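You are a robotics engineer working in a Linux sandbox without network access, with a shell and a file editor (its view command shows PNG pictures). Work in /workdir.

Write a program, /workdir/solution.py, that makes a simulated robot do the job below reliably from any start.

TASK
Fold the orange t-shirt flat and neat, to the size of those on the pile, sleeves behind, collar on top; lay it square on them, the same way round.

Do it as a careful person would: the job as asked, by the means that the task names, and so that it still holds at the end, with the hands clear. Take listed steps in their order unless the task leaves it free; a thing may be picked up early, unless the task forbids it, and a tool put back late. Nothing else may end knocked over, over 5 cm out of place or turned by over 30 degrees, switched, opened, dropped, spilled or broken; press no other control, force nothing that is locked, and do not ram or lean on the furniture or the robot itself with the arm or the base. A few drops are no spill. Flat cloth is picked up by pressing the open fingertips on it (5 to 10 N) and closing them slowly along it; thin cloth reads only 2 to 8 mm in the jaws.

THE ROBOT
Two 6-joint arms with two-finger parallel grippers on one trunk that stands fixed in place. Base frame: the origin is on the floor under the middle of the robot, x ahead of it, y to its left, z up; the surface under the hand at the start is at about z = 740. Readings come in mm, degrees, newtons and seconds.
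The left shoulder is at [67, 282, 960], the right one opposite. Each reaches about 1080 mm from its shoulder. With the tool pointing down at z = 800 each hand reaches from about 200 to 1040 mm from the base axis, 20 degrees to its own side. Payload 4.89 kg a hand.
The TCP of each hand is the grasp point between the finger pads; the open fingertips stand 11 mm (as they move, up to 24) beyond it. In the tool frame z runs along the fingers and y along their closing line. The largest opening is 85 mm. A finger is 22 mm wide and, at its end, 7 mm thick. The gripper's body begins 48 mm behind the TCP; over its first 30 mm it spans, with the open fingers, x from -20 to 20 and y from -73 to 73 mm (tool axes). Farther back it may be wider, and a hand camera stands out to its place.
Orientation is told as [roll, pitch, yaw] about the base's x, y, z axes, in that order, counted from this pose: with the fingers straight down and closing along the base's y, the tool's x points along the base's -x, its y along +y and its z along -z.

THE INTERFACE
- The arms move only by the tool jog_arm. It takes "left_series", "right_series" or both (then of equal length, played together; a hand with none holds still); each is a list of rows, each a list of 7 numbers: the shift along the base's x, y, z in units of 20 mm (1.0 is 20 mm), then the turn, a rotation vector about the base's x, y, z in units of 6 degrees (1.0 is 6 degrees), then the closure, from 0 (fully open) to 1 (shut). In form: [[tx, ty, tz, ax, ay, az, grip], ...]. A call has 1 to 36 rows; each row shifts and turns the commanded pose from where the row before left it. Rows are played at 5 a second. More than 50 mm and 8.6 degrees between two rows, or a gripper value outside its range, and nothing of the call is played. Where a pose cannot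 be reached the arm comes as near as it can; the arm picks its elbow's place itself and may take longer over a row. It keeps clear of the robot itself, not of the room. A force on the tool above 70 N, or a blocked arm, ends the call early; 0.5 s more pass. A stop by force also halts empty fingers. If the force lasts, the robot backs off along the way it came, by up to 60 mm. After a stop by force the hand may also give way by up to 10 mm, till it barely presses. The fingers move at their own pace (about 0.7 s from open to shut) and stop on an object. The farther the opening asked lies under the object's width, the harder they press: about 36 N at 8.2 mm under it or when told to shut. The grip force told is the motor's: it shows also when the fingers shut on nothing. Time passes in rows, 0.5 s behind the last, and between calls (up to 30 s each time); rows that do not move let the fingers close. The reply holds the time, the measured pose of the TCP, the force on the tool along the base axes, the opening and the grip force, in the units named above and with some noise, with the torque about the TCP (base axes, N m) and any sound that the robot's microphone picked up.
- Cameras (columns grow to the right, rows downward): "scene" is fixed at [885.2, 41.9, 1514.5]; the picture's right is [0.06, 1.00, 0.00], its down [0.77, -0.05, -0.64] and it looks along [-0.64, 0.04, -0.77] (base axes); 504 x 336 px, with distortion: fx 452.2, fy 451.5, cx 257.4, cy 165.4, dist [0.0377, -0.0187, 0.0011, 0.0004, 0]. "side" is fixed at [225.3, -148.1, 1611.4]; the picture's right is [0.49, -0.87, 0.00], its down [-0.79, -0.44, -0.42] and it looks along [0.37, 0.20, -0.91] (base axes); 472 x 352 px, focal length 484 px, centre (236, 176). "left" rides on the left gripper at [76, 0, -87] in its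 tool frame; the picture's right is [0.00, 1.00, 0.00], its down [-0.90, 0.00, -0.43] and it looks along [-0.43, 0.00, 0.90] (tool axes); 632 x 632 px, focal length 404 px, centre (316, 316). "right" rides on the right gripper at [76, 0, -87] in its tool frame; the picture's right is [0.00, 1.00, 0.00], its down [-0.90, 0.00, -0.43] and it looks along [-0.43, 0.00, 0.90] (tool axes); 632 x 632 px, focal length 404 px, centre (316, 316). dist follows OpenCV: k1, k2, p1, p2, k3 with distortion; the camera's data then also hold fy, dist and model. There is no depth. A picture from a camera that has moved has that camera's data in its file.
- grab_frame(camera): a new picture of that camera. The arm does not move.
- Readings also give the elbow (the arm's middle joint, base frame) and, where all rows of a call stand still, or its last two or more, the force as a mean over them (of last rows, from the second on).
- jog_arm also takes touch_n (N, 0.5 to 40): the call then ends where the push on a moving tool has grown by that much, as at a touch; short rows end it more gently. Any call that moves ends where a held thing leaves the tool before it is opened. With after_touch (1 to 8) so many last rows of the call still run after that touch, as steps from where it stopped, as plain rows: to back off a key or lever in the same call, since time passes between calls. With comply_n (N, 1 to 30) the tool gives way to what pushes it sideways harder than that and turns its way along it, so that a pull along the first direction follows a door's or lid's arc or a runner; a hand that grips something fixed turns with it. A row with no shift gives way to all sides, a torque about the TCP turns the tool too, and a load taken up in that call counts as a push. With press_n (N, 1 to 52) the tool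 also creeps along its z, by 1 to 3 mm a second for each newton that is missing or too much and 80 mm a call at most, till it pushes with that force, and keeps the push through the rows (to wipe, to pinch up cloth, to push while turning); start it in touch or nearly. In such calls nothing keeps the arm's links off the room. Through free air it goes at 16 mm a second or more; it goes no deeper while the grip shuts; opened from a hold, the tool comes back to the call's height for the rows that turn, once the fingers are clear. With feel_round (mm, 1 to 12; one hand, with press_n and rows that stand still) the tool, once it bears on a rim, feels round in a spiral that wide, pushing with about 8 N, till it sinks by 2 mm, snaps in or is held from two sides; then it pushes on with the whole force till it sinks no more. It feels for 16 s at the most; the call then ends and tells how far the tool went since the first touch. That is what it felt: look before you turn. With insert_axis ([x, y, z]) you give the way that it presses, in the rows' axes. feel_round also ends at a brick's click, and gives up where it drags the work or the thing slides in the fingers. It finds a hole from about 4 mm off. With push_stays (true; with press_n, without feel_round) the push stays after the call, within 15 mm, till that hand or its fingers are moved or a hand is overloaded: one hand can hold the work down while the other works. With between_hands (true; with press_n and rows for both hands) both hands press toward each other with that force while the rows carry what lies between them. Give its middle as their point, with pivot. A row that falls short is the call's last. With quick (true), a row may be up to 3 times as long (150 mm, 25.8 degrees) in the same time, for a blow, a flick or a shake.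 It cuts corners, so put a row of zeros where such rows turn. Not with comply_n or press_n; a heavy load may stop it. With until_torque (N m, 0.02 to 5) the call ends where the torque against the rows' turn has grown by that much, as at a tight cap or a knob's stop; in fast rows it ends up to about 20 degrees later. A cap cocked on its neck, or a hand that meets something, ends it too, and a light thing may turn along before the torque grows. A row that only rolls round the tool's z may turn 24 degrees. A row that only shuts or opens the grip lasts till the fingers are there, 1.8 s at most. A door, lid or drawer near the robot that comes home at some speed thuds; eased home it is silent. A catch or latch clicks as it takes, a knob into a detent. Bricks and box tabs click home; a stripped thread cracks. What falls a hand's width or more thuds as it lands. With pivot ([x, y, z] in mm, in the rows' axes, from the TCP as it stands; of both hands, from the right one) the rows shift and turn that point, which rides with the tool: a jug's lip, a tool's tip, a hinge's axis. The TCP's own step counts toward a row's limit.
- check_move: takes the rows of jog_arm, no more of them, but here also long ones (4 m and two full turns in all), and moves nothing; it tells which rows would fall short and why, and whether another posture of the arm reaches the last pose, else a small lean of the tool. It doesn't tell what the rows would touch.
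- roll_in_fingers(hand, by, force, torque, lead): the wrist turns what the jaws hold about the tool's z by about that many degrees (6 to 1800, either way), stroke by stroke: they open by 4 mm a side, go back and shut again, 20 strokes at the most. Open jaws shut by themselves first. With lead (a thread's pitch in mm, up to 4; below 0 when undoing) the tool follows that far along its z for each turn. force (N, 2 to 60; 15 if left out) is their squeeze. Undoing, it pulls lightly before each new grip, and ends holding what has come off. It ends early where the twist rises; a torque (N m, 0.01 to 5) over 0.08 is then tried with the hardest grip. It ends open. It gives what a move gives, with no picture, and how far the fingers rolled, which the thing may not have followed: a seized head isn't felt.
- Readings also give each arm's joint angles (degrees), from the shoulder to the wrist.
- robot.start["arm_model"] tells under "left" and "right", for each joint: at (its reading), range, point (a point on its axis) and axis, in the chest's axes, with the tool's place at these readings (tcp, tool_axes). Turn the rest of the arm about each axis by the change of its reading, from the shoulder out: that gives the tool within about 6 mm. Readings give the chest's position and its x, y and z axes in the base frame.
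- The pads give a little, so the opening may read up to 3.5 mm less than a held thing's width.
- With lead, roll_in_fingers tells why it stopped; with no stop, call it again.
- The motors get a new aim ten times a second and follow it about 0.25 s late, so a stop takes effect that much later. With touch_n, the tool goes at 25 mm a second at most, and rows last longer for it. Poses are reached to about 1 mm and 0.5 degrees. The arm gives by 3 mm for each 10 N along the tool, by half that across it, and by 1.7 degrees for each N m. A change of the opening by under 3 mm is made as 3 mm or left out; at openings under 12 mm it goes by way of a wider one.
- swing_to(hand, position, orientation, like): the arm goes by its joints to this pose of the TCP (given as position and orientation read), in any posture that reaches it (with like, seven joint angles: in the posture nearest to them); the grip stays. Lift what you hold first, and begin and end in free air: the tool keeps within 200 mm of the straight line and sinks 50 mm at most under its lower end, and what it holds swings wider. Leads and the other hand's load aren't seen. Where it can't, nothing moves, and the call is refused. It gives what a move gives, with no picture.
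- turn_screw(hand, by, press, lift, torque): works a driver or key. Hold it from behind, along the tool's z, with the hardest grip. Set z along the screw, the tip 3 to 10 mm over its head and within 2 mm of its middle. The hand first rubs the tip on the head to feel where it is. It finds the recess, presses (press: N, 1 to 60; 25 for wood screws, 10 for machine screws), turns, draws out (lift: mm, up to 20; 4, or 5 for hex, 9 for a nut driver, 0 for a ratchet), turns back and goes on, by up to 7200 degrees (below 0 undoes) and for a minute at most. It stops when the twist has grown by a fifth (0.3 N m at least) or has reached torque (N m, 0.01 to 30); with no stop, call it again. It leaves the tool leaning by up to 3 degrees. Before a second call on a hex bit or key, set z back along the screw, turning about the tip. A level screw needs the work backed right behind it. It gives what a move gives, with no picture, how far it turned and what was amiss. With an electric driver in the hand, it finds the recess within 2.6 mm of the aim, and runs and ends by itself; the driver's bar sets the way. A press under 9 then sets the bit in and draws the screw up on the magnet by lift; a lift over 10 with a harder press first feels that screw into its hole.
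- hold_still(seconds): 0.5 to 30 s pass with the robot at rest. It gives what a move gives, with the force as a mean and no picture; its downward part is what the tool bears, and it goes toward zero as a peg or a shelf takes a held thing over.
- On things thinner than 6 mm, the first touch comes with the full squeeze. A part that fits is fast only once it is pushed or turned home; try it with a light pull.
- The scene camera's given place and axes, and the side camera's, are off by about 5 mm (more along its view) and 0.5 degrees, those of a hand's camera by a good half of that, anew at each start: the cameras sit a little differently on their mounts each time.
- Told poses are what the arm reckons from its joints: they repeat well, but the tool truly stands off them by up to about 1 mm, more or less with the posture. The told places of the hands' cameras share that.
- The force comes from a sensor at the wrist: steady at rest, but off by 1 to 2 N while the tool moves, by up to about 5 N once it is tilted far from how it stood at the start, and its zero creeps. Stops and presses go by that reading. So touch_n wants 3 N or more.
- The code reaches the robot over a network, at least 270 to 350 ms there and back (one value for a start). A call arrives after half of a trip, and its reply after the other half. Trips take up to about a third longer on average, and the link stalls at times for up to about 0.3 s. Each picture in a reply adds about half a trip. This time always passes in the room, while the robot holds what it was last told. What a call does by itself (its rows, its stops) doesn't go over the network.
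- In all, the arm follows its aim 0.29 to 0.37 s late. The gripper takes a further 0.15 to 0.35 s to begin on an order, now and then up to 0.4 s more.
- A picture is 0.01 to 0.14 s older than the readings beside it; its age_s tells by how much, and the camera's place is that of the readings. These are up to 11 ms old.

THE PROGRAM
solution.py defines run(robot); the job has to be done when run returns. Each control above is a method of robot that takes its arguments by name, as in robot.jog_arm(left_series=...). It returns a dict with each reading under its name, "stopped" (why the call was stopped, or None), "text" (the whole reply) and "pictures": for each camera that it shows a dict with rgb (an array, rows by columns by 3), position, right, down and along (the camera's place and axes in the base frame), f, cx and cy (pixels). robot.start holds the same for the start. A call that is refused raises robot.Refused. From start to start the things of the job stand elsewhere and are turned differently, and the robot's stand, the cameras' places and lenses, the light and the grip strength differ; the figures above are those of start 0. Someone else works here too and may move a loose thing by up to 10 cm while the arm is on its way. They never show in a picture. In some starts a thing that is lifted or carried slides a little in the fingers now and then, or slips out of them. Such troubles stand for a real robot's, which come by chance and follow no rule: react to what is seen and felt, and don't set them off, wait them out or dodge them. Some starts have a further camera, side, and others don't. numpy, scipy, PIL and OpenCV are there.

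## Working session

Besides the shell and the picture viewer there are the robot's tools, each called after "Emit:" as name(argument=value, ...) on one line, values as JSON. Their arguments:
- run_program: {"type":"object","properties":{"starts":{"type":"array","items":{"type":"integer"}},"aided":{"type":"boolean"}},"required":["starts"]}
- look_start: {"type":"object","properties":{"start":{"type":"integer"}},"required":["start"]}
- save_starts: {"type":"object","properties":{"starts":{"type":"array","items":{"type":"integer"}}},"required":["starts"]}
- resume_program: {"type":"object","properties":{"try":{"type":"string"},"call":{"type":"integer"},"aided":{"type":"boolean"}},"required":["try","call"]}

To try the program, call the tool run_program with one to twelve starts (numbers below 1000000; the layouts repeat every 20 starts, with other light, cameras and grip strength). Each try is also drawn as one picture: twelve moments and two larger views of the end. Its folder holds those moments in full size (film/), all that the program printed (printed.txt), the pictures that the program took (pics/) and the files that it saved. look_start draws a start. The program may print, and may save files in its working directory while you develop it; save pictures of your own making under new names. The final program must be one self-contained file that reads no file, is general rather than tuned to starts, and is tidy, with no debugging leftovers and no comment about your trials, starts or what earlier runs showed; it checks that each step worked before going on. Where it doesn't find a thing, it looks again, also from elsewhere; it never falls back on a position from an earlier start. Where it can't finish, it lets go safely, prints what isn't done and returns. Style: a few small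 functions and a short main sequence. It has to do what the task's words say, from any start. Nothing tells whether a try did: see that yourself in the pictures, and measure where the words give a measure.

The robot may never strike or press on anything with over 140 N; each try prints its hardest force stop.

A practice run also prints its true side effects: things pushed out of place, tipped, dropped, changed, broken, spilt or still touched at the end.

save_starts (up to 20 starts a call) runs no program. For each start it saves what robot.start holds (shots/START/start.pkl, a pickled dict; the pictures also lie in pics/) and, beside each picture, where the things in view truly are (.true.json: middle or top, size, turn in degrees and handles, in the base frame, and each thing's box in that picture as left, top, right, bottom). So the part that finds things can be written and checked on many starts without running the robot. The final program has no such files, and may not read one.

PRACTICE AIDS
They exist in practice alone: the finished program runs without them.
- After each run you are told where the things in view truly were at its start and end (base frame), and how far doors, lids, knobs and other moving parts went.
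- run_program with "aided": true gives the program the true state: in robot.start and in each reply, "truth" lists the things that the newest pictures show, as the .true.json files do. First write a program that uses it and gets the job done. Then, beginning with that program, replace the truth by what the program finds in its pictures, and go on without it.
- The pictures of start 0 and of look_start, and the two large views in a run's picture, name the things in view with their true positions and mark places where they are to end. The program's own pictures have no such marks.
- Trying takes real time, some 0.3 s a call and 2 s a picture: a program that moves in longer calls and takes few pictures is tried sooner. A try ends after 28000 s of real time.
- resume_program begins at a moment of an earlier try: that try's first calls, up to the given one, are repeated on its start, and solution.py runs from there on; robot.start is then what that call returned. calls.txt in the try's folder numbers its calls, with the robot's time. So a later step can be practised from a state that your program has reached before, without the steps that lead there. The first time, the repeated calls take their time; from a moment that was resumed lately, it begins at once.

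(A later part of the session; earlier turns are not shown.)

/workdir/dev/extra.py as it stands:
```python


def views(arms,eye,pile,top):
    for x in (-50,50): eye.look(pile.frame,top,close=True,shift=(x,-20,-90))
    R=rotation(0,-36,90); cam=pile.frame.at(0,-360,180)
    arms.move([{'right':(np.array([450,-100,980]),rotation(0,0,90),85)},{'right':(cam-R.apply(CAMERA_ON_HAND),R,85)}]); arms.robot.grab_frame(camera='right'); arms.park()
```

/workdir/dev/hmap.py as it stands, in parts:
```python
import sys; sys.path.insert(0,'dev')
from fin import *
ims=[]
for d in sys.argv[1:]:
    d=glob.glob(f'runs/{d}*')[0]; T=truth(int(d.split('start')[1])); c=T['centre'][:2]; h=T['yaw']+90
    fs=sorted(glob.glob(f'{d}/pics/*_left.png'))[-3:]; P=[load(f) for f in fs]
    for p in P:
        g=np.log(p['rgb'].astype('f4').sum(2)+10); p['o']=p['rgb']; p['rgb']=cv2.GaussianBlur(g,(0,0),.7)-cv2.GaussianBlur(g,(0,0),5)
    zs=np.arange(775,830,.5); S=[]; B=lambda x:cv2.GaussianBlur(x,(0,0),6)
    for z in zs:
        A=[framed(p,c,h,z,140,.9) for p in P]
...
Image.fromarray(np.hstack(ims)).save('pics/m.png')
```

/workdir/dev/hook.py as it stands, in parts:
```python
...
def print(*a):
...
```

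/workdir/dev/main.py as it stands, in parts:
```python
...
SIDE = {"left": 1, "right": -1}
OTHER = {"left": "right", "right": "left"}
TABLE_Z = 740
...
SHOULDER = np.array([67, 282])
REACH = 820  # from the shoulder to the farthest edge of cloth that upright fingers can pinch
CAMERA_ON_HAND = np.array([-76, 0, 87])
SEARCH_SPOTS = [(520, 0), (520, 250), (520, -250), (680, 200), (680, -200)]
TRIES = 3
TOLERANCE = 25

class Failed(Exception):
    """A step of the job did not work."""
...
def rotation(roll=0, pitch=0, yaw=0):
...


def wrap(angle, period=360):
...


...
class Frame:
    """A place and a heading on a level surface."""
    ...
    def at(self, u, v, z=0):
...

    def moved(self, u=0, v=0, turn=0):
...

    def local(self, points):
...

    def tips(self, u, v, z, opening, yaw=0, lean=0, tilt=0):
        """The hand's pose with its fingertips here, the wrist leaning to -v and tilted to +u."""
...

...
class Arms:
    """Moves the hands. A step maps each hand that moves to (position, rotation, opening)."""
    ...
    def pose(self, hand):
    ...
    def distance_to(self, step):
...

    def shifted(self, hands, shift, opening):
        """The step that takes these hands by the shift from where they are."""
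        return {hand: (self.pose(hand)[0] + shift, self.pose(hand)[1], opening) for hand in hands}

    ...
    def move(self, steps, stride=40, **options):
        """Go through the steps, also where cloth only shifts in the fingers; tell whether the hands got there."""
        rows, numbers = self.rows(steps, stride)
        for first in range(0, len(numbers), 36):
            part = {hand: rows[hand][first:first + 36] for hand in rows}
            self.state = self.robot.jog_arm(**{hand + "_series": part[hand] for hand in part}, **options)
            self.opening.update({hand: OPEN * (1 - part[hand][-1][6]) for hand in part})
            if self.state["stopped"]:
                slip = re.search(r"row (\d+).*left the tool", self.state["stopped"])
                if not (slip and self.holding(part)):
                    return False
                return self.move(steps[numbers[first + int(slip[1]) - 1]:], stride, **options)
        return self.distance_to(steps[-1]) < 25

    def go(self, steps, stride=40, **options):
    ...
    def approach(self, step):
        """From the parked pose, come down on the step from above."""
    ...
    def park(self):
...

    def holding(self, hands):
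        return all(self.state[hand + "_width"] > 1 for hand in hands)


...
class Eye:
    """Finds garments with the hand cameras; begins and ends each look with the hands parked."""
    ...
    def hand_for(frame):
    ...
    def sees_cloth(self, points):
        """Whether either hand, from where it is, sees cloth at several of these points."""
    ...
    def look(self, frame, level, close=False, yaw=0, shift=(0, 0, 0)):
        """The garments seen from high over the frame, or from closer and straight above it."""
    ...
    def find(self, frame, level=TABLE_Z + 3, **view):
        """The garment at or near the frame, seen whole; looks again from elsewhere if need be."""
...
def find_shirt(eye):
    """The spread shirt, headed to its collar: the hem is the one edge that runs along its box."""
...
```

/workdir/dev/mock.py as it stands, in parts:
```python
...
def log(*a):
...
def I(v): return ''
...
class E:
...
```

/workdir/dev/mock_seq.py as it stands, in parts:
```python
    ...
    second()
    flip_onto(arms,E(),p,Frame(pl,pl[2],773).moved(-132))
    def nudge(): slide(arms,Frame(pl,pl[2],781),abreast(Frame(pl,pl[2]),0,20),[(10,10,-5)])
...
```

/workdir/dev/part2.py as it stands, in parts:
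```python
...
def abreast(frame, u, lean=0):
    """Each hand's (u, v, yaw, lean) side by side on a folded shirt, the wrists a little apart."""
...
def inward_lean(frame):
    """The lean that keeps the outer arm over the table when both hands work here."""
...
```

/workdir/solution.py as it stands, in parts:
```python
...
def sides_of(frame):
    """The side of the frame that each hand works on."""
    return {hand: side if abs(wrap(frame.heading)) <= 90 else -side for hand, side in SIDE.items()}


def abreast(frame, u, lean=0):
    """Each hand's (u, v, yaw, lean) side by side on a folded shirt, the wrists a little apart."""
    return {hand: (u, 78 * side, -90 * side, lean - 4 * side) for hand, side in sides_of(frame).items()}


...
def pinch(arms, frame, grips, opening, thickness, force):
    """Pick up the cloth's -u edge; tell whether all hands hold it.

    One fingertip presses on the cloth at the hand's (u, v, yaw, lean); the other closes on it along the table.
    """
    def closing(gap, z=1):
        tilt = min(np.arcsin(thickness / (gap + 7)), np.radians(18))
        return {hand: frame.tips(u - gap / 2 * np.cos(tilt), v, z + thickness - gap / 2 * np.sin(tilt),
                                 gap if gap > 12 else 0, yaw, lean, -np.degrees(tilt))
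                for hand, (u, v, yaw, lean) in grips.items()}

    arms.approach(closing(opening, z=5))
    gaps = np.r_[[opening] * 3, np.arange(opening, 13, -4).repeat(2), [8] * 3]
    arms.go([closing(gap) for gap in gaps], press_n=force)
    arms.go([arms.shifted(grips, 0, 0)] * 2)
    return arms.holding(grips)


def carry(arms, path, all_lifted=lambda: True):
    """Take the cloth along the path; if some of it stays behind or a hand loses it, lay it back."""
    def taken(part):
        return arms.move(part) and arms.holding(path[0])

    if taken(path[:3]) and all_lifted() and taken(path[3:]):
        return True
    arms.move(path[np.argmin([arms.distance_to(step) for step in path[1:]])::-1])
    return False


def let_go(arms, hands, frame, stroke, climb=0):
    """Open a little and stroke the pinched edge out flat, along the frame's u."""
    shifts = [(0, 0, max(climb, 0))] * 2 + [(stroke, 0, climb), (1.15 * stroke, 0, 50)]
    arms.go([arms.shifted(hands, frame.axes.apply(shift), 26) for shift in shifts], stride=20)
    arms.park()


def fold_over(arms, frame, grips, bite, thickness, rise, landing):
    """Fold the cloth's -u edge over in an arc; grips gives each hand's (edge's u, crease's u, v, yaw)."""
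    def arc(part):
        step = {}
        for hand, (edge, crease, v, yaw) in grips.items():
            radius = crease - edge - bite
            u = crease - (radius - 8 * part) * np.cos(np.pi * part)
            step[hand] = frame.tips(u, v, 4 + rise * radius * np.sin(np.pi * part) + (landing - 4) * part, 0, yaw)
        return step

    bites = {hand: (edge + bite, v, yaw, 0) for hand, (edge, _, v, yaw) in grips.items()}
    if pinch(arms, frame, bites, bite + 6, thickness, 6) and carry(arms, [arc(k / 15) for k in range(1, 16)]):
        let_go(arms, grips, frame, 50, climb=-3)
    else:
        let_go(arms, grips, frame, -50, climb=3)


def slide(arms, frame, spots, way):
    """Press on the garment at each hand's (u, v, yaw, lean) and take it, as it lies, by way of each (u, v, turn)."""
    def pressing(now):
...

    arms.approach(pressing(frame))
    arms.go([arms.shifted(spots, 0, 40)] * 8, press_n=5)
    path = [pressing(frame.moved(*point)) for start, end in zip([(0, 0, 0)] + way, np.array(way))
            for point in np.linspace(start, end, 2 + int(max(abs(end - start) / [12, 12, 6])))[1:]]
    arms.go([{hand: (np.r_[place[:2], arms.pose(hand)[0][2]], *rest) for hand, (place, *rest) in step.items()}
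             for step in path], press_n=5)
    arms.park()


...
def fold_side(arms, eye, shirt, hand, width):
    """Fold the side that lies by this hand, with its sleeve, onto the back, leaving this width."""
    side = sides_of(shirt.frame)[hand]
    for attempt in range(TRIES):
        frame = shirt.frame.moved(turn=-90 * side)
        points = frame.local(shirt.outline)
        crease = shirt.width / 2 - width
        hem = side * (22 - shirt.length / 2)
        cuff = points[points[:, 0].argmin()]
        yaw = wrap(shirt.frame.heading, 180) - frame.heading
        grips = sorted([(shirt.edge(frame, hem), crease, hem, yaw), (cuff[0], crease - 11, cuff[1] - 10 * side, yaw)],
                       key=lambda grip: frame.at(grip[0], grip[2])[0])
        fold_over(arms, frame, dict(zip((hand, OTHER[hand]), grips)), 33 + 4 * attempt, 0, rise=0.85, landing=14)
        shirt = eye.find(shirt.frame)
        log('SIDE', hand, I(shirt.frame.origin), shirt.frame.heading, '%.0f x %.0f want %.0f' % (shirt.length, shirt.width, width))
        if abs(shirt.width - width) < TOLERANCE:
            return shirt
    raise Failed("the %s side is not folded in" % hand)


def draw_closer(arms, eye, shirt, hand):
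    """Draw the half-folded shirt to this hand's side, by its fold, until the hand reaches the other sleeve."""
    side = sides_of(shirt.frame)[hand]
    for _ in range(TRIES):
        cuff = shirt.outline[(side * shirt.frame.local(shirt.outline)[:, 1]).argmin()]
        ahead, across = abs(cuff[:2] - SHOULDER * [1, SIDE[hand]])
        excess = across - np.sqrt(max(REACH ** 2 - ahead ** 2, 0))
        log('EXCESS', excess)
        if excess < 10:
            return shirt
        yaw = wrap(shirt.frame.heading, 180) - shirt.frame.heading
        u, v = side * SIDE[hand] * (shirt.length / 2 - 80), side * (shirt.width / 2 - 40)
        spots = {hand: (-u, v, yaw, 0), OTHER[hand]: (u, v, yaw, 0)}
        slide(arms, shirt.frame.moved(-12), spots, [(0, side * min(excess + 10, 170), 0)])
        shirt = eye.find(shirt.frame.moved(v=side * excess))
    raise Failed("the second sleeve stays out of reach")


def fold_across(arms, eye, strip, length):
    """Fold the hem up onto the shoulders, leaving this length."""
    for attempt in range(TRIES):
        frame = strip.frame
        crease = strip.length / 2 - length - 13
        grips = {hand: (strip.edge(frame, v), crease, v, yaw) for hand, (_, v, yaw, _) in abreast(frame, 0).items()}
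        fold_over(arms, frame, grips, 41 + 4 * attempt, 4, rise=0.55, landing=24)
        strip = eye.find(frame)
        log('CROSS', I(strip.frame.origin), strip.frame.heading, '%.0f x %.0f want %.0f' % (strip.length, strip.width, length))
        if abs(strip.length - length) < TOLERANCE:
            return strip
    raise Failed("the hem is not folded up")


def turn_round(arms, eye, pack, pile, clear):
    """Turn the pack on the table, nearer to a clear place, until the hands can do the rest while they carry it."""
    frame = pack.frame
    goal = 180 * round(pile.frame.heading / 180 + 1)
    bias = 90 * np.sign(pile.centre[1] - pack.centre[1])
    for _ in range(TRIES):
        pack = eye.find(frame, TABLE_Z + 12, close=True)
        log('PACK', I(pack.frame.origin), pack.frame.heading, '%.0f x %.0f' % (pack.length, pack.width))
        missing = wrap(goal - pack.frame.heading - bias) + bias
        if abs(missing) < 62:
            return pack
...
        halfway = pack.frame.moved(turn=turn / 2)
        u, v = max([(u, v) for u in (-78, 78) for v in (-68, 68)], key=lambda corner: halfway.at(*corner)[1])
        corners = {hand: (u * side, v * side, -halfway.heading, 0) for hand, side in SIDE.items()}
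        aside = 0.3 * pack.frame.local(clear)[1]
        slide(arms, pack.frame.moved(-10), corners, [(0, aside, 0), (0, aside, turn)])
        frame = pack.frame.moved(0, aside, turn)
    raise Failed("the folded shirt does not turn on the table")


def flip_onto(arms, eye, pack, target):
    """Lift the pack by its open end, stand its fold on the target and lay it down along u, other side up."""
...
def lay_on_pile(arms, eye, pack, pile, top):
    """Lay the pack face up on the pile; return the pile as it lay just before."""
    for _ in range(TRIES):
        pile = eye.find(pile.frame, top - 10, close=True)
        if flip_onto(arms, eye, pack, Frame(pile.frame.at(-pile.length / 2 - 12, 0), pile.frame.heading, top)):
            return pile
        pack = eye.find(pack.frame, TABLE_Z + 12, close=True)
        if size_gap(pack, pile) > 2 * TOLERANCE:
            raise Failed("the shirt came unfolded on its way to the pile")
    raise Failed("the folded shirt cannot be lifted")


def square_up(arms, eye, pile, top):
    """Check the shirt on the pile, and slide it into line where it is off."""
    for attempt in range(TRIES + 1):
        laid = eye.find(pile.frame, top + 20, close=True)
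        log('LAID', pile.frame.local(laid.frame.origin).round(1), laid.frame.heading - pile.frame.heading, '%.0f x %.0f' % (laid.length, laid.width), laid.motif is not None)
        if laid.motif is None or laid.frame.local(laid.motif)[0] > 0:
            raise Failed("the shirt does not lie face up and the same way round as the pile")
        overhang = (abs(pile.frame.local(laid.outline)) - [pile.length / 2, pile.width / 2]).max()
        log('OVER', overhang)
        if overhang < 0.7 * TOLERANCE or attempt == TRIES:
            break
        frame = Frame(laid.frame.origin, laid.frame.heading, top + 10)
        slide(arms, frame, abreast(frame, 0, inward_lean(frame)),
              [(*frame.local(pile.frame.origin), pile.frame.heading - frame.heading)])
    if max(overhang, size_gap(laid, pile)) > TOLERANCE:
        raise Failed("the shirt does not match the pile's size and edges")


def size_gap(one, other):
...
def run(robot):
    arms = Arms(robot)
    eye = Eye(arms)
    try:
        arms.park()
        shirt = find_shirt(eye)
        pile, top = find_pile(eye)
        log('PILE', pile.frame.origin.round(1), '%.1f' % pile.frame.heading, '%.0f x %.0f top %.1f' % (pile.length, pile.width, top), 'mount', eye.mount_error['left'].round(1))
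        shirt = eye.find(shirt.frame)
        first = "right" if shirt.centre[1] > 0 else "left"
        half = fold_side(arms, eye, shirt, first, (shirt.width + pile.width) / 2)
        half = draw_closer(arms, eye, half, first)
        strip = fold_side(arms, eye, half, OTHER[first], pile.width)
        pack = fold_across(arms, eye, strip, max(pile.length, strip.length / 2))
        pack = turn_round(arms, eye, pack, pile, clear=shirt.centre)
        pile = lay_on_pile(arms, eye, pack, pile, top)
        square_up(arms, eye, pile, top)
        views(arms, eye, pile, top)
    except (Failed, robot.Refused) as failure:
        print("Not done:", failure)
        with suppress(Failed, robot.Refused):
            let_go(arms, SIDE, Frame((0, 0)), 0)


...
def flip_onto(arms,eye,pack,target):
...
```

View /workdir/pics/m.png

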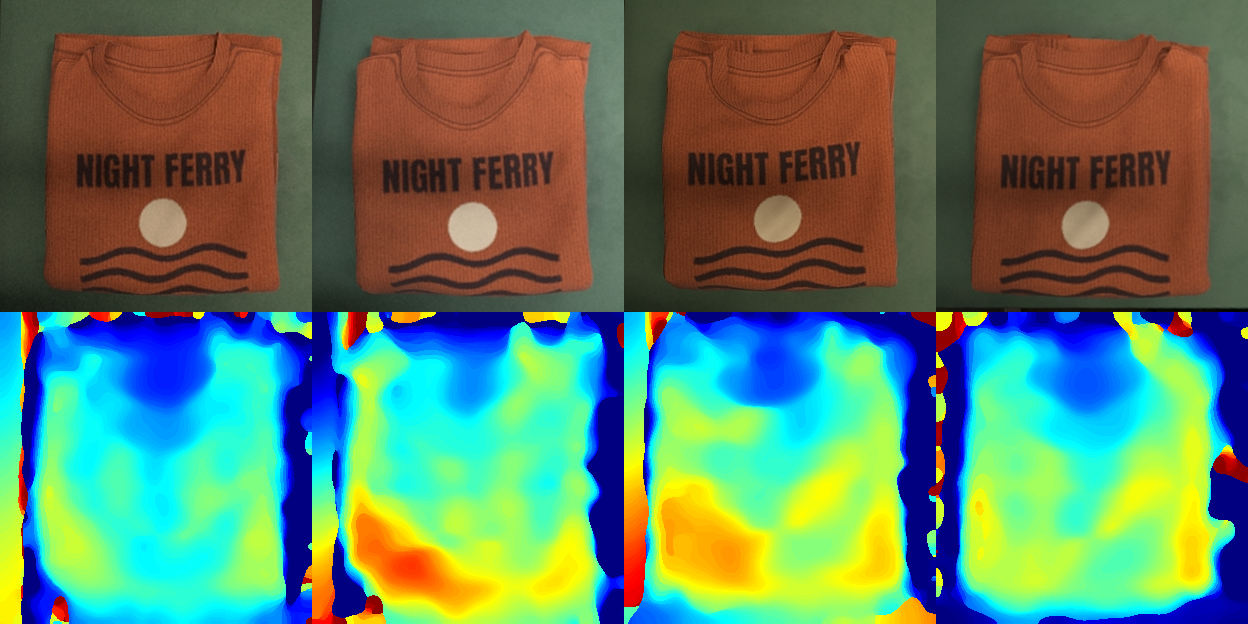

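```bash
cd /workdir && tail -3 runs/020_start27/calls.txt; cat > dev/t5.py <<'E'
def pat(arms,frame,u,force,opening=30):
    step={h:frame.tips(u,v,30,opening,yaw,lean) for h,(u,v,yaw,lean) in abreast(frame,u,inward_lean(frame)).items()}
    arms.approach(step)
    arms.go([arms.shifted(SIDE,0,opening)]*8,press_n=force)
    arms.park()
def run(robot):
    arms=Arms(robot); eye=Eye(arms); arms.park(); top=774
    laid=eye.find(Frame((399,406),4),top+20,close=True)
    F=Frame(laid.frame.origin,laid.frame.heading,top)
    pat(arms,F,-laid.length/2+35,6); eye.find(laid.frame,top+20,close=True)
    pat(arms,F,-laid.length/2+15,12,0); eye.find(laid.frame,top+20,close=True)
    views(arms,eye,laid,top)
E
cat dev/main.py dev/part2.py dev/extra.py dev/t5.py dev/hook.py > solution.py
```

```text
108 337.6 s jog_arm
109 337.9 s grab_frame
110 343.9 s jog_arm
```

Emit:
resume_program(try="020_start27", call=110, aided=true)

```text
start 27: the program crashed; ended at 387 s after 11 calls; force stops 0; side effects: none; picture: runs/021_start27/film.png
truly, at the start (base frame, mm): orange t-shirt middle [514.0, 40.0, 742.0], its own corners (two of the hem, then the upper outer ends) [[264.0, -155.0, 742.0], [245.0, 209.0, 743.0], [626.0, 321.0, 743.0], [655.0, -227.0, 743.0]], the middle of its top edge [738.0, 52.0, 742.0], 100% lying open; folded orange t-shirt middle [400.0, 406.0, 771.0], turned -85.0 degrees; folded orange t-shirt middle [412.0, 414.0, 750.0], turned -88.0 degrees; player knob middle [590.0, -305.0, 748.0], turned -90.0 degrees; player knob middle [660.0, -300.0, 748.0], turned -90.0 degrees; motor pulley middle [570.0, -365.0, 748.0], turned -90.0 degrees; idler wheel middle [565.0, -427.0, 746.0], turned -90.0 degrees
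truly, at the end (base frame, mm): orange t-shirt middle [385.0, 404.0, 793.0], its own corners (two of the hem, then the upper outer ends) [[496.0, 447.0, 796.0], [515.0, 369.0, 798.0], [400.0, 449.0, 787.0], [375.0, 370.0, 794.0]], the middle of its top edge [497.0, 416.0, 788.0], 28% lying open; folded orange t-shirt middle [400.0, 406.0, 771.0], turned -85.0 degrees; folded orange t-shirt middle [412.0, 414.0, 750.0], turned -88.0 degrees
Traceback (most recent call last):
  File "solution.py", line 590, in run
    def run(robot): _run(_Spy(robot))
                    ~~~~^^^^^^^^^^^^^
  File "solution.py", line 563, in run
    pat(arms,F,-laid.length/2+15,12,0); eye.find(laid.frame,top+20,close=True)
    ~~~^^^^^^^^^^^^^^^^^^^^^^^^^^^^^^^
  File "solution.py", line 555, in pat
    arms.approach(step)
    ~~~~~~~~~~~~~^^^^^^
  File "solution.py", line 128, in approach
    self.go([self.aside(step), above, step])
    ~~~~~~~^^^^^^^^^^^^^^^^^^^^^^^^^^^^^^^^^
  File "solution.py", line 117, in go
    raise Failed("a move fell short (%s)" % (self.state["stopped"] or "out of reach"))
<run_path>.Failed: a move fell short (out of reach)
```

```bash
cd /workdir; grep -E 'truth|^[0-9]+ pat|STOP' runs/021*/log.txt | cut -c1-170; python3 dev/hmap.py 020_start27 021_start27
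```

```text
3 picture/look pic left truth c (385 404 793) top 820.0 own (496 447 796) (515 370 798) (400 449 787) (375 370 794) neck (497 416 788)
6 pat t=364.0 r=25 l (308 473 833) (1 16 -84) F(-1 0 -1) w30.4 g0 | r (317 309 820) (0 -24 96) F(1 -0 1) w30.4 g0 
9 picture/look pic left truth c (385 404 793) top 816.0 own (496 447 796) (515 369 798) (400 449 787) (375 370 794) neck (497 416 788)
runs/020_start27 [789.5 795.5 801.5 811.  818. ]Traceback (most recent call last):
  File "/workdir/dev/hmap.py", line 12, in <module>
    S.append(B(sum(B(a*b)/np.sqrt(B(a*a)*B(b*b)+1e-12) for a,b in ((A[0],A[1]),(A[1],A[2]),(A[0],A[2])))))
                                                                                     ~^^^
IndexError: list index out of range
```

View /workdir/pics/m.png

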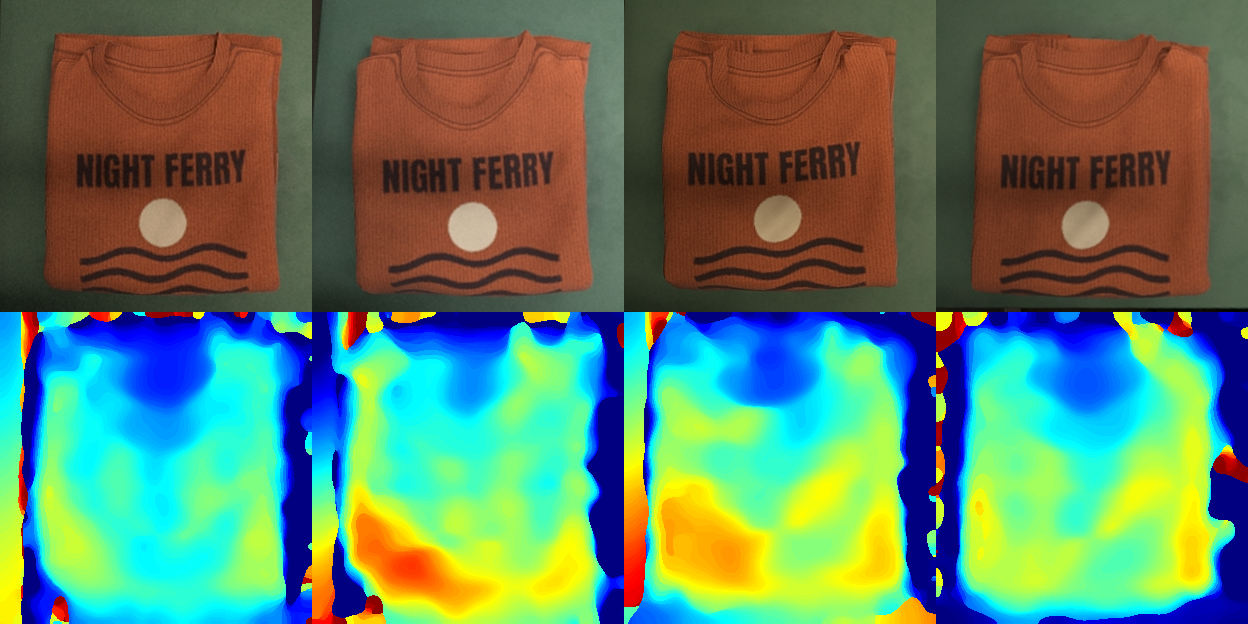

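```bash
cd /workdir && grep -vE 'truth' runs/021*/log.txt | cut -c1-170 | tail -7;  grep -E 'slide' runs/020_start22/log.txt | tail -4 | cut -c1-170
```

```text
4 park/look t=354.4 r=5 l (450 260 990) (0 0 0) F(-0 0 -0) w84.8 g0 | r (450 -260 990) (0 -0 0) F(1 0 1) w85.2 g0 
5 approach/pat t=361.4 r=11 l (302 465 844) (0 16 -85) F(-1 1 -1) w30.4 g0 | r (317 306 826) (0 -24 96) F(1 -1 1) w30.4 g0 
6 pat t=364.0 r=25 l (308 473 833) (1 16 -84) F(-1 0 -1) w30.4 g0 | r (317 309 820) (0 -24 96) F(1 -0 1) w30.4 g0 
7 park/pat t=371.1 r=34 l (443 256 985) (-1 -0 -0) F(-0 1 -0) w85.2 g0 | r (450 -261 990) (-0 0 -0) F(0 0 1) w85.2 g0 
8 look/find t=375.1 r=36 l (394 344 1100) (0 11 -90) F(-0 0 -1) w85.2 g0 
10 park/look t=380.0 r=39 l (450 260 990) (0 0 -0) F(-1 1 -0) w85.2 g0 | r (449 -260 990) (-0 -0 -0) F(1 0 1) w85.2 g0 
11 approach/pat t=386.8 r=42 l (282 462 866) (-0 16 -84) F(-0 1 -1) w0.0 g17 | r (297 304 861) (-0 -24 96) F(1 0 1) w0.0 g16 
96 approach/slide t=315.1 r=1088 l (435 477 817) (-0 16 -83) F(-0 -0 2) w40.3 g0 | r (454 319 815) (-0 -24 96) F(-1 -0 1) w40.3 g0 
97 slide/square_up t=317.8 r=1111 l (435 478 815) (-0 16 -83) F(0 -0 4) w40.3 g0 | r (454 320 813) (-0 -24 96) F(-1 -2 4) w40.3 g0 
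98 slide/square_up t=319.2 r=1126 l (426 492 815) (0 16 -88) F(1 -1 2) w40.9 g0 | r (432 332 813) (-0 -24 92) F(0 -2 2) w40.3 g0 
99 park/slide t=326.3 r=1142 l (450 260 989) (0 0 -0) F(-1 0 0) w85.1 g0 | r (450 -259 989) (0 -0 -0) F(0 -0 0) w85.1 g0 
```

```bash
cd /workdir && cat > dev/part2.py <<'E'


# ---------------------------------------------------------- handling cloth

def sides_of(frame):
    """The side of the frame that each hand works on."""
    return {hand: side if abs(wrap(frame.heading)) <= 90 else -side for hand, side in SIDE.items()}


def abreast(frame, u=0, lean=0):
    """Each hand's (u, v, yaw, lean) side by side on a folded shirt, the wrists a little apart."""
    return {hand: (u, 78 * side, -90 * side, lean - 4 * side) for hand, side in sides_of(frame).items()}


def pinch(arms, frame, grips, opening, thickness, force):
    """Pick up the cloth's -u edge; tell whether all hands hold it.

    One fingertip presses on the cloth at the hand's (u, v, yaw, lean); the other closes on it along the table.
    """
    def closing(gap, z=1):
        tilt = min(np.arcsin(thickness / (gap + 7)), np.radians(PINCH_TILT))
        return {hand: frame.tips(u - gap / 2 * np.cos(tilt), v, z + thickness - gap / 2 * np.sin(tilt),
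                                 gap if gap > 12 else 0, yaw, lean, -np.degrees(tilt))
                for hand, (u, v, yaw, lean) in grips.items()}

    arms.approach(closing(opening, z=5))
    gaps = np.r_[[opening] * 3, np.arange(opening, 13, -4).repeat(2), [8] * 3]
    arms.go([closing(gap) for gap in gaps], press_n=force)
    arms.go([arms.shifted(0, 0)] * 2)
    return arms.holding()


def carry(arms, path, all_lifted=lambda: True):
    """Take the cloth along the path; if some of it stays behind or a hand loses it, lay it back."""
    def taken(part):
        return arms.move(part) and arms.holding()

    if taken(path[:3]) and all_lifted() and taken(path[3:]):
        return True
    arms.move(path[np.argmin([arms.distance_to(step) for step in path[1:]])::-1])
    return False


def let_go(arms, frame, stroke, climb=0):
    """Open a little and stroke the pinched edge out flat, along the frame's u."""
    shifts = [(0, 0, max(climb, 0))] * 2 + [(stroke, 0, climb), (1.15 * stroke, 0, 50)]
    arms.go([arms.shifted(frame.axes.apply(shift), 26) for shift in shifts], stride=20)
    arms.park()


def fold_over(arms, frame, grips, bite, thickness, rise, landing):
    """Fold the cloth's -u edge over in an arc; grips gives each hand's (edge's u, crease's u, v, yaw)."""
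    def arc(part):
        step = {}
        for hand, (edge, crease, v, yaw) in grips.items():
            radius = crease - edge - bite
            u = crease - (radius - 8 * part) * np.cos(np.pi * part)
            step[hand] = frame.tips(u, v, 4 + rise * radius * np.sin(np.pi * part) + (landing - 4) * part, 0, yaw)
        return step

    if any(edge + bite > crease for edge, crease, _, _ in grips.values()):
        raise Failed("the shirt lies folded in the wrong place")
    bites = {hand: (edge + bite, v, yaw, 0) for hand, (edge, _, v, yaw) in grips.items()}
    if pinch(arms, frame, bites, bite + 6, thickness, 6) and carry(arms, [arc(k / 15) for k in range(16)]):
        let_go(arms, frame, 50, climb=-3)
    else:
        let_go(arms, frame, -50, climb=3)


def slide(arms, frame, spots, way):
    """Press on the garment at each hand's (u, v, yaw, lean) and take it, as it lies, by way of each (u, v, turn)."""
    def pressing(now):
        return {hand: now.tips(u, v, 10, 40, yaw, lean) for hand, (u, v, yaw, lean) in spots.items()}

    arms.approach(pressing(frame))
    arms.go([arms.shifted(0, 40)] * 8, press_n=5)
    path = [pressing(frame.moved(*point)) for start, end in zip([(0, 0, 0)] + way, np.array(way))
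            for point in np.linspace(start, end, 2 + int(max(abs(end - start) / [12, 12, 6])))[1:]]
    arms.go([{hand: (np.r_[place[:2], arms.pose(hand)[0][2]], *rest) for hand, (place, *rest) in step.items()}
             for step in path], press_n=5)
    arms.park()


def lifting_path(frame, grips, hang):
    """Peel the gripped cloth, of this length along u, off the table until it hangs free."""
    points = [(hang * (1 - cos), 7 + (hang + 15) * sin, PINCH_TILT * (sin - 1)) for cos, sin in QUARTER_ARC[:-2]]
    return [{hand: frame.tips(grip + u, v, z, 0, yaw, lean, tilt) for hand, (grip, v, yaw, lean) in grips.items()}
            for u, z, tilt in points + [(0.74 * hang, hang + 85, 0)]]


def laying_path(frame, hang):
    """Stand the lower end of the hanging cloth on the frame's origin and lay the rest down along u.

    The wrists lean inwards, which keeps the outer arm over the table but makes the cloth hang askew,
    and tilt ahead at first, which keeps the inner hand off that arm's shoulder.
    """
    outer = sides_of(frame)[Eye.hand_for(frame)]
    points = [((hang - 7) * sin, 29 + (hang - 34) * cos, 30 * cos) for cos, sin in QUARTER_ARC[1:]]
    return [{hand: frame.tips(u, v - 0.04 * z * outer, z, 0, yaw, lean, tilt)
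             for hand, (_, v, yaw, lean) in abreast(frame, lean=20 * outer).items()}
            for u, z, tilt in [(0, hang + 52, 30), (0, hang + 17, 30)] + points]


# ------------------------------------------------------------------- steps

def fold_side(arms, eye, shirt, hand, width):
    """Fold the side that lies by this hand, with its sleeve, onto the back, leaving this width."""
    side = sides_of(shirt.frame)[hand]
    for attempt in range(TRIES):
        frame = shirt.frame.moved(turn=-90 * side)
        yaw = wrap(shirt.frame.heading, 180) - frame.heading
        crease = shirt.width / 2 - width
        hem_v = side * (22 - shirt.length / 2)
        cuff_u, cuff_v = min(frame.local(shirt.outline).tolist())
        near, far = sorted([(shirt.edge(frame, hem_v), crease, hem_v, yaw),
                            (cuff_u, crease - 11, cuff_v - 10 * side, yaw)],
                           key=lambda grip: frame.at(grip[0], grip[2])[0])
        fold_over(arms, frame, {hand: near, OTHER[hand]: far}, 33 + 4 * attempt, thickness=0, rise=0.85, landing=14)
        shirt = eye.find(shirt.frame)
        if abs(shirt.width - width) < TOLERANCE:
            return shirt
    raise Failed("the %s side is not folded in" % hand)


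def draw_closer(arms, eye, shirt, hand):
    """Draw the half-folded shirt to this hand's side, by its fold, until the hand reaches the other sleeve."""
    side = sides_of(shirt.frame)[hand]
    for _ in range(TRIES):
        cuff = shirt.outline[(side * shirt.frame.local(shirt.outline)[:, 1]).argmin()]
        ahead, across = abs(cuff[:2] - SHOULDER * [1, SIDE[hand]])
        excess = across - np.sqrt(max(REACH ** 2 - ahead ** 2, 0))
        if excess < 10:
            return shirt
        yaw = wrap(shirt.frame.heading, 180) - shirt.frame.heading
        u, v = side * SIDE[hand] * (shirt.length / 2 - 80), side * (shirt.width / 2 - 40)
        spots = {hand: (-u, v, yaw, 0), OTHER[hand]: (u, v, yaw, 0)}
        slide(arms, shirt.frame.moved(-12), spots, [(0, side * min(excess + 10, 170), 0)])
        shirt = eye.find(shirt.frame.moved(v=side * excess))
    raise Failed("the second sleeve stays out of reach")


def fold_across(arms, eye, strip, length):
    """Fold the hem up onto the shoulders, leaving this length."""
    for attempt in range(TRIES):
        frame = strip.frame
        crease = strip.length / 2 - length - 13
        grips = {hand: (strip.edge(frame, v), crease, v, yaw) for hand, (_, v, yaw, _) in abreast(frame).items()}
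        fold_over(arms, frame, grips, 41 + 4 * attempt, thickness=4, rise=0.55, landing=24)
        strip = eye.find(frame)
        if abs(strip.length - length) < TOLERANCE:
            return strip
    raise Failed("the hem is not folded up")


def turn_round(arms, eye, pack, pile, clear):
    """Turn the pack on the table, nearer to a clear place, until the hands can do the rest while they carry it."""
    frame = pack.frame
    goal = 180 * round(pile.frame.heading / 180 + 1)
    bias = 90 * np.sign(pile.centre[1] - pack.centre[1])
    for _ in range(TRIES):
        pack = eye.find(frame, PACK_LEVEL, close=True)
        missing = wrap(goal - pack.frame.heading - bias) + bias
        if abs(missing) < 62:
            return pack
        turn = np.sign(missing) * min(abs(missing) - 48, 127)
        halfway = pack.frame.moved(turn=turn / 2)
        u, v = max([(u, v) for u in (-78, 78) for v in (-68, 68)], key=lambda corner: halfway.at(*corner)[1])
        corners = {hand: (u * side, v * side, -halfway.heading, 0) for hand, side in SIDE.items()}
        aside = 0.3 * pack.frame.local(clear)[1]
        slide(arms, pack.frame.moved(-10), corners, [(0, aside, 0), (0, aside, turn)])
        frame = pack.frame.moved(0, aside, turn)
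    raise Failed("the folded shirt does not turn on the table")


def lay_on_pile(arms, eye, pack, pile, top):
    """Lift the pack by its open end and lay it face up on the pile; return the pile as last seen."""
    for _ in range(TRIES):
        pile = eye.find(pile.frame, top - 10, close=True)
        source = pack.frame.moved(turn=180)
        target = Frame(pile.frame.at(-pile.length / 2 - 12, 0), pile.frame.heading, top)
        grip, hang = PACK_BITE - pack.length / 2, pack.length - PACK_BITE
        grips = abreast(source, grip)
        path = lifting_path(source, grips, hang) + laying_path(target, hang)
        shoulders = [source.at(grip - 12, v) for v in range(-100, 101, 10)]
        if pinch(arms, source, grips, 60, 8, 9) and carry(arms, path, lambda: not eye.sees_cloth(shoulders)):
            let_go(arms, target, 70)
            return pile
        let_go(arms, source, -70, climb=10)
        pack = eye.find(pack.frame, PACK_LEVEL, close=True)
        if pack.size_gap(pile) > 2 * TOLERANCE:
            raise Failed("the shirt came unfolded on its way to the pile")
    raise Failed("the folded shirt cannot be lifted")


def check_result(eye, pile, top):
    laid = eye.find(pile.frame, top + 20, close=True)
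    if laid.motif is None or laid.frame.local(laid.motif)[0] > 0:
        raise Failed("the shirt does not lie face up and the same way round as the pile")
    overhang = (abs(pile.frame.local(laid.outline)) - [pile.length / 2, pile.width / 2]).max()
    if max(overhang, laid.size_gap(pile)) > TOLERANCE:
        raise Failed("the shirt does not match the pile's size and edges")


def run(robot):
    arms = Arms(robot)
    eye = Eye(arms)
    try:
        arms.park()
        shirt = find_shirt(eye)
        pile, top = find_pile(eye)
        shirt = eye.find(shirt.frame)
        first = "right" if shirt.centre[1] > 0 else "left"
        half = fold_side(arms, eye, shirt, first, (shirt.width + pile.width) / 2)
        half = draw_closer(arms, eye, half, first)
        strip = fold_side(arms, eye, half, OTHER[first], pile.width)
        pack = fold_across(arms, eye, strip, max(pile.length, strip.length / 2))
        pack = turn_round(arms, eye, pack, pile, clear=shirt.centre)
        pile = lay_on_pile(arms, eye, pack, pile, top)
        check_result(eye, pile, top)
    except (Failed, robot.Refused) as failure:
        print("Not done:", failure)
        with suppress(Failed, robot.Refused):
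            let_go(arms, Frame((0, 0)), stroke=0)
E
python3 - <<'E'
s=open('/workdir/dev/main.py').read()
def rep(a,b):
    global s
    assert a in s,a
    s=s.replace(a,b)
rep("TRIES = 3\n","""PACK_LEVEL = TABLE_Z + 12  # the pack is the folded shirt while it lies on the table
PACK_BITE = 62
PINCH_TILT = 18
QUARTER_ARC = [(np.cos(angle), np.sin(angle)) for angle in np.radians(range(0, 91, 10))]
TRIES = 3
""")
rep('''    def shifted(self, hands, shift, opening):
        """The step that takes these hands by the shift from where they are."""
        return {hand: (self.pose(hand)[0] + shift, self.pose(hand)[1], opening) for hand in hands}''','''    def shifted(self, shift, opening):
        """The step that takes both hands by the shift from where they are."""
        return {hand: (self.pose(hand)[0] + shift, self.pose(hand)[1], opening) for hand in SIDE}''')
rep('''    def holding(self, hands):
        return all(self.state[hand + "_width"] > 1 for hand in hands)''','''    def holding(self):
        """Whether neither hand has shut on nothing."""
        return all(self.state[hand + "_width"] > 1 for hand in SIDE)''')
rep('''self.holding(part)):
                    return False
                return self.move(steps[numbers[first + int(slip[1]) - 1]:], stride, **options)''','''self.holding()):
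                    return False
                rest = steps[numbers[first + int(slip[1]) - 1]:]
                return self.move(rest[:1] * 3 + rest, stride, **options)''')
open('/workdir/dev/main.py','w').write(s)
E
cat > dev/extra.py <<'E'


# ---- DEV EXTRA
def views(arms,eye,pile,top):
    for x in (-50,50): eye.look(pile.frame,top,close=True,shift=(x,-20,-90))
    R=rotation(0,-36,90); cam=pile.frame.at(0,-360,180)
    arms.move([{'right':(np.array([450,-100,980]),rotation(0,0,90),85)},{'right':(cam-R.apply(CAMERA_ON_HAND),R,85)}]); arms.robot.grab_frame(camera='right'); arms.park()
_check=check_result
def check_result(eye,pile,top):
    try: _check(eye,pile,top)
    finally: views(eye.arms,eye,pile,top)
_find=Eye.find
def _f(self,*a,**k):
    import inspect
    p=_find(self,*a,**k); key={'fold_side':'SIDE','draw_closer':'DRAW','fold_across':'CROSS','turn_round':'PACK','lay_on_pile':'LAY','check_result':'LAID'}.get(inspect.stack()[1].function)
    if key: log(key,I(p.frame.origin),'%.1f'%p.frame.heading,'%.0f x %.0f'%(p.length,p.width))
    return p
Eye.find=_f
E
cat > dev/t6.py <<'E'
_carry=carry; _n=[0]; _key=[None]
_fp=find_pile
def find_pile(eye):
    p,t=_fp(eye)
    for key,what in (((428,422),(1,'left',7)),((390,402),(3,'right',6)),((368,379),(4,None,3)),((419,415),(2,'left',10))):
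        if np.linalg.norm(p.frame.origin[:2]-key)<5: _key[0]=what
    return p,t
def carry(arms,path,*a):
    _n[0]+=1
    if _key[0] and _key[0][0]==_n[0]:
        _,hand,k=_key[0]; log('SLIP',_key[0]); arms.go(path[:k])
        if hand:
            p,r,_=arms.pose(hand); arms.go([{hand:(p,r,30)}]*5+[{hand:(p+[0,0,25],r,30)}]*2+[{hand:(p+[0,0,25],r,0)}]*4)
        arms.move(path[np.argmin([arms.distance_to(step) for step in path[1:]])::-1]); return False
    return _carry(arms,path,*a)
E
python3 - <<'E'
s=open('/workdir/dev/mock_seq.py').read()
import re
s=s.replace("flip_onto(arms,E(),p,Frame(pl,pl[2],773).moved(-132))","lay_on_pile(arms,E(pile),p,pile,773)")
s='\n'.join(l for l in s.split('\n') if 'nudge' not in l)
open('/workdir/dev/mock_seq.py','w').write(s)
E
cat dev/main.py dev/part2.py > dev/final.py; python3 dev/mock.py dev/final.py; cat dev/final.py dev/extra.py dev/t6.py dev/hook.py > solution.py; wc -l dev/final.py; awk 'length>120' dev/final.py
```

```text
park                                       gap [406 406 350 406 406 403 396] ymax [537 568 504 529 493 521 535] short [0 0 0 0 0 0 0]
approach/pinch/fold_over                   gap [72 72 72 72 72 72 72] ymax [541 541 541 541 516 414 490] short [0 0 0 0 0 0 0]
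slide/turn_round                           gap [42 42 42 42 35 39 43] ymax [482 482 482 482 482 382 432] short [0 0 0 0 0 0 0]
park/slide/turn_round                      gap [42 42 42 42 35 39 43] ymax [482 482 482 482 482 382 432] short [0 0 0 0 0 0 0]
approach/pinch/lay_on_pile                 gap [55 55 55 55 60 54 53] ymax [482 482 482 482 482 382 432] short [0 0 0 0 0 0 0]
pinch/lay_on_pile                          gap [53 53 53 53 59 53 51] ymax [482 482 482 482 482 382 432] short [0 0 0 0 0 0 0]
taken/carry/lay_on_pile                    gap [54 54 54 54 60 54 52] ymax [579 559 571 537 565 524 560] short [0 0 0 0 0 0 0]
let_go/lay_on_pile                         gap [83 82 83 83 80 71 74] ymax [586 565 582 544 567 525 564] short [0 0 0 0 0 0 0]
park/let_go/lay_on_pile                    gap [83 83 83 83 83 78 81] ymax [586 565 582 544 567 525 564] short [0 0 0 0 0 0 0]
532 dev/final.py
```

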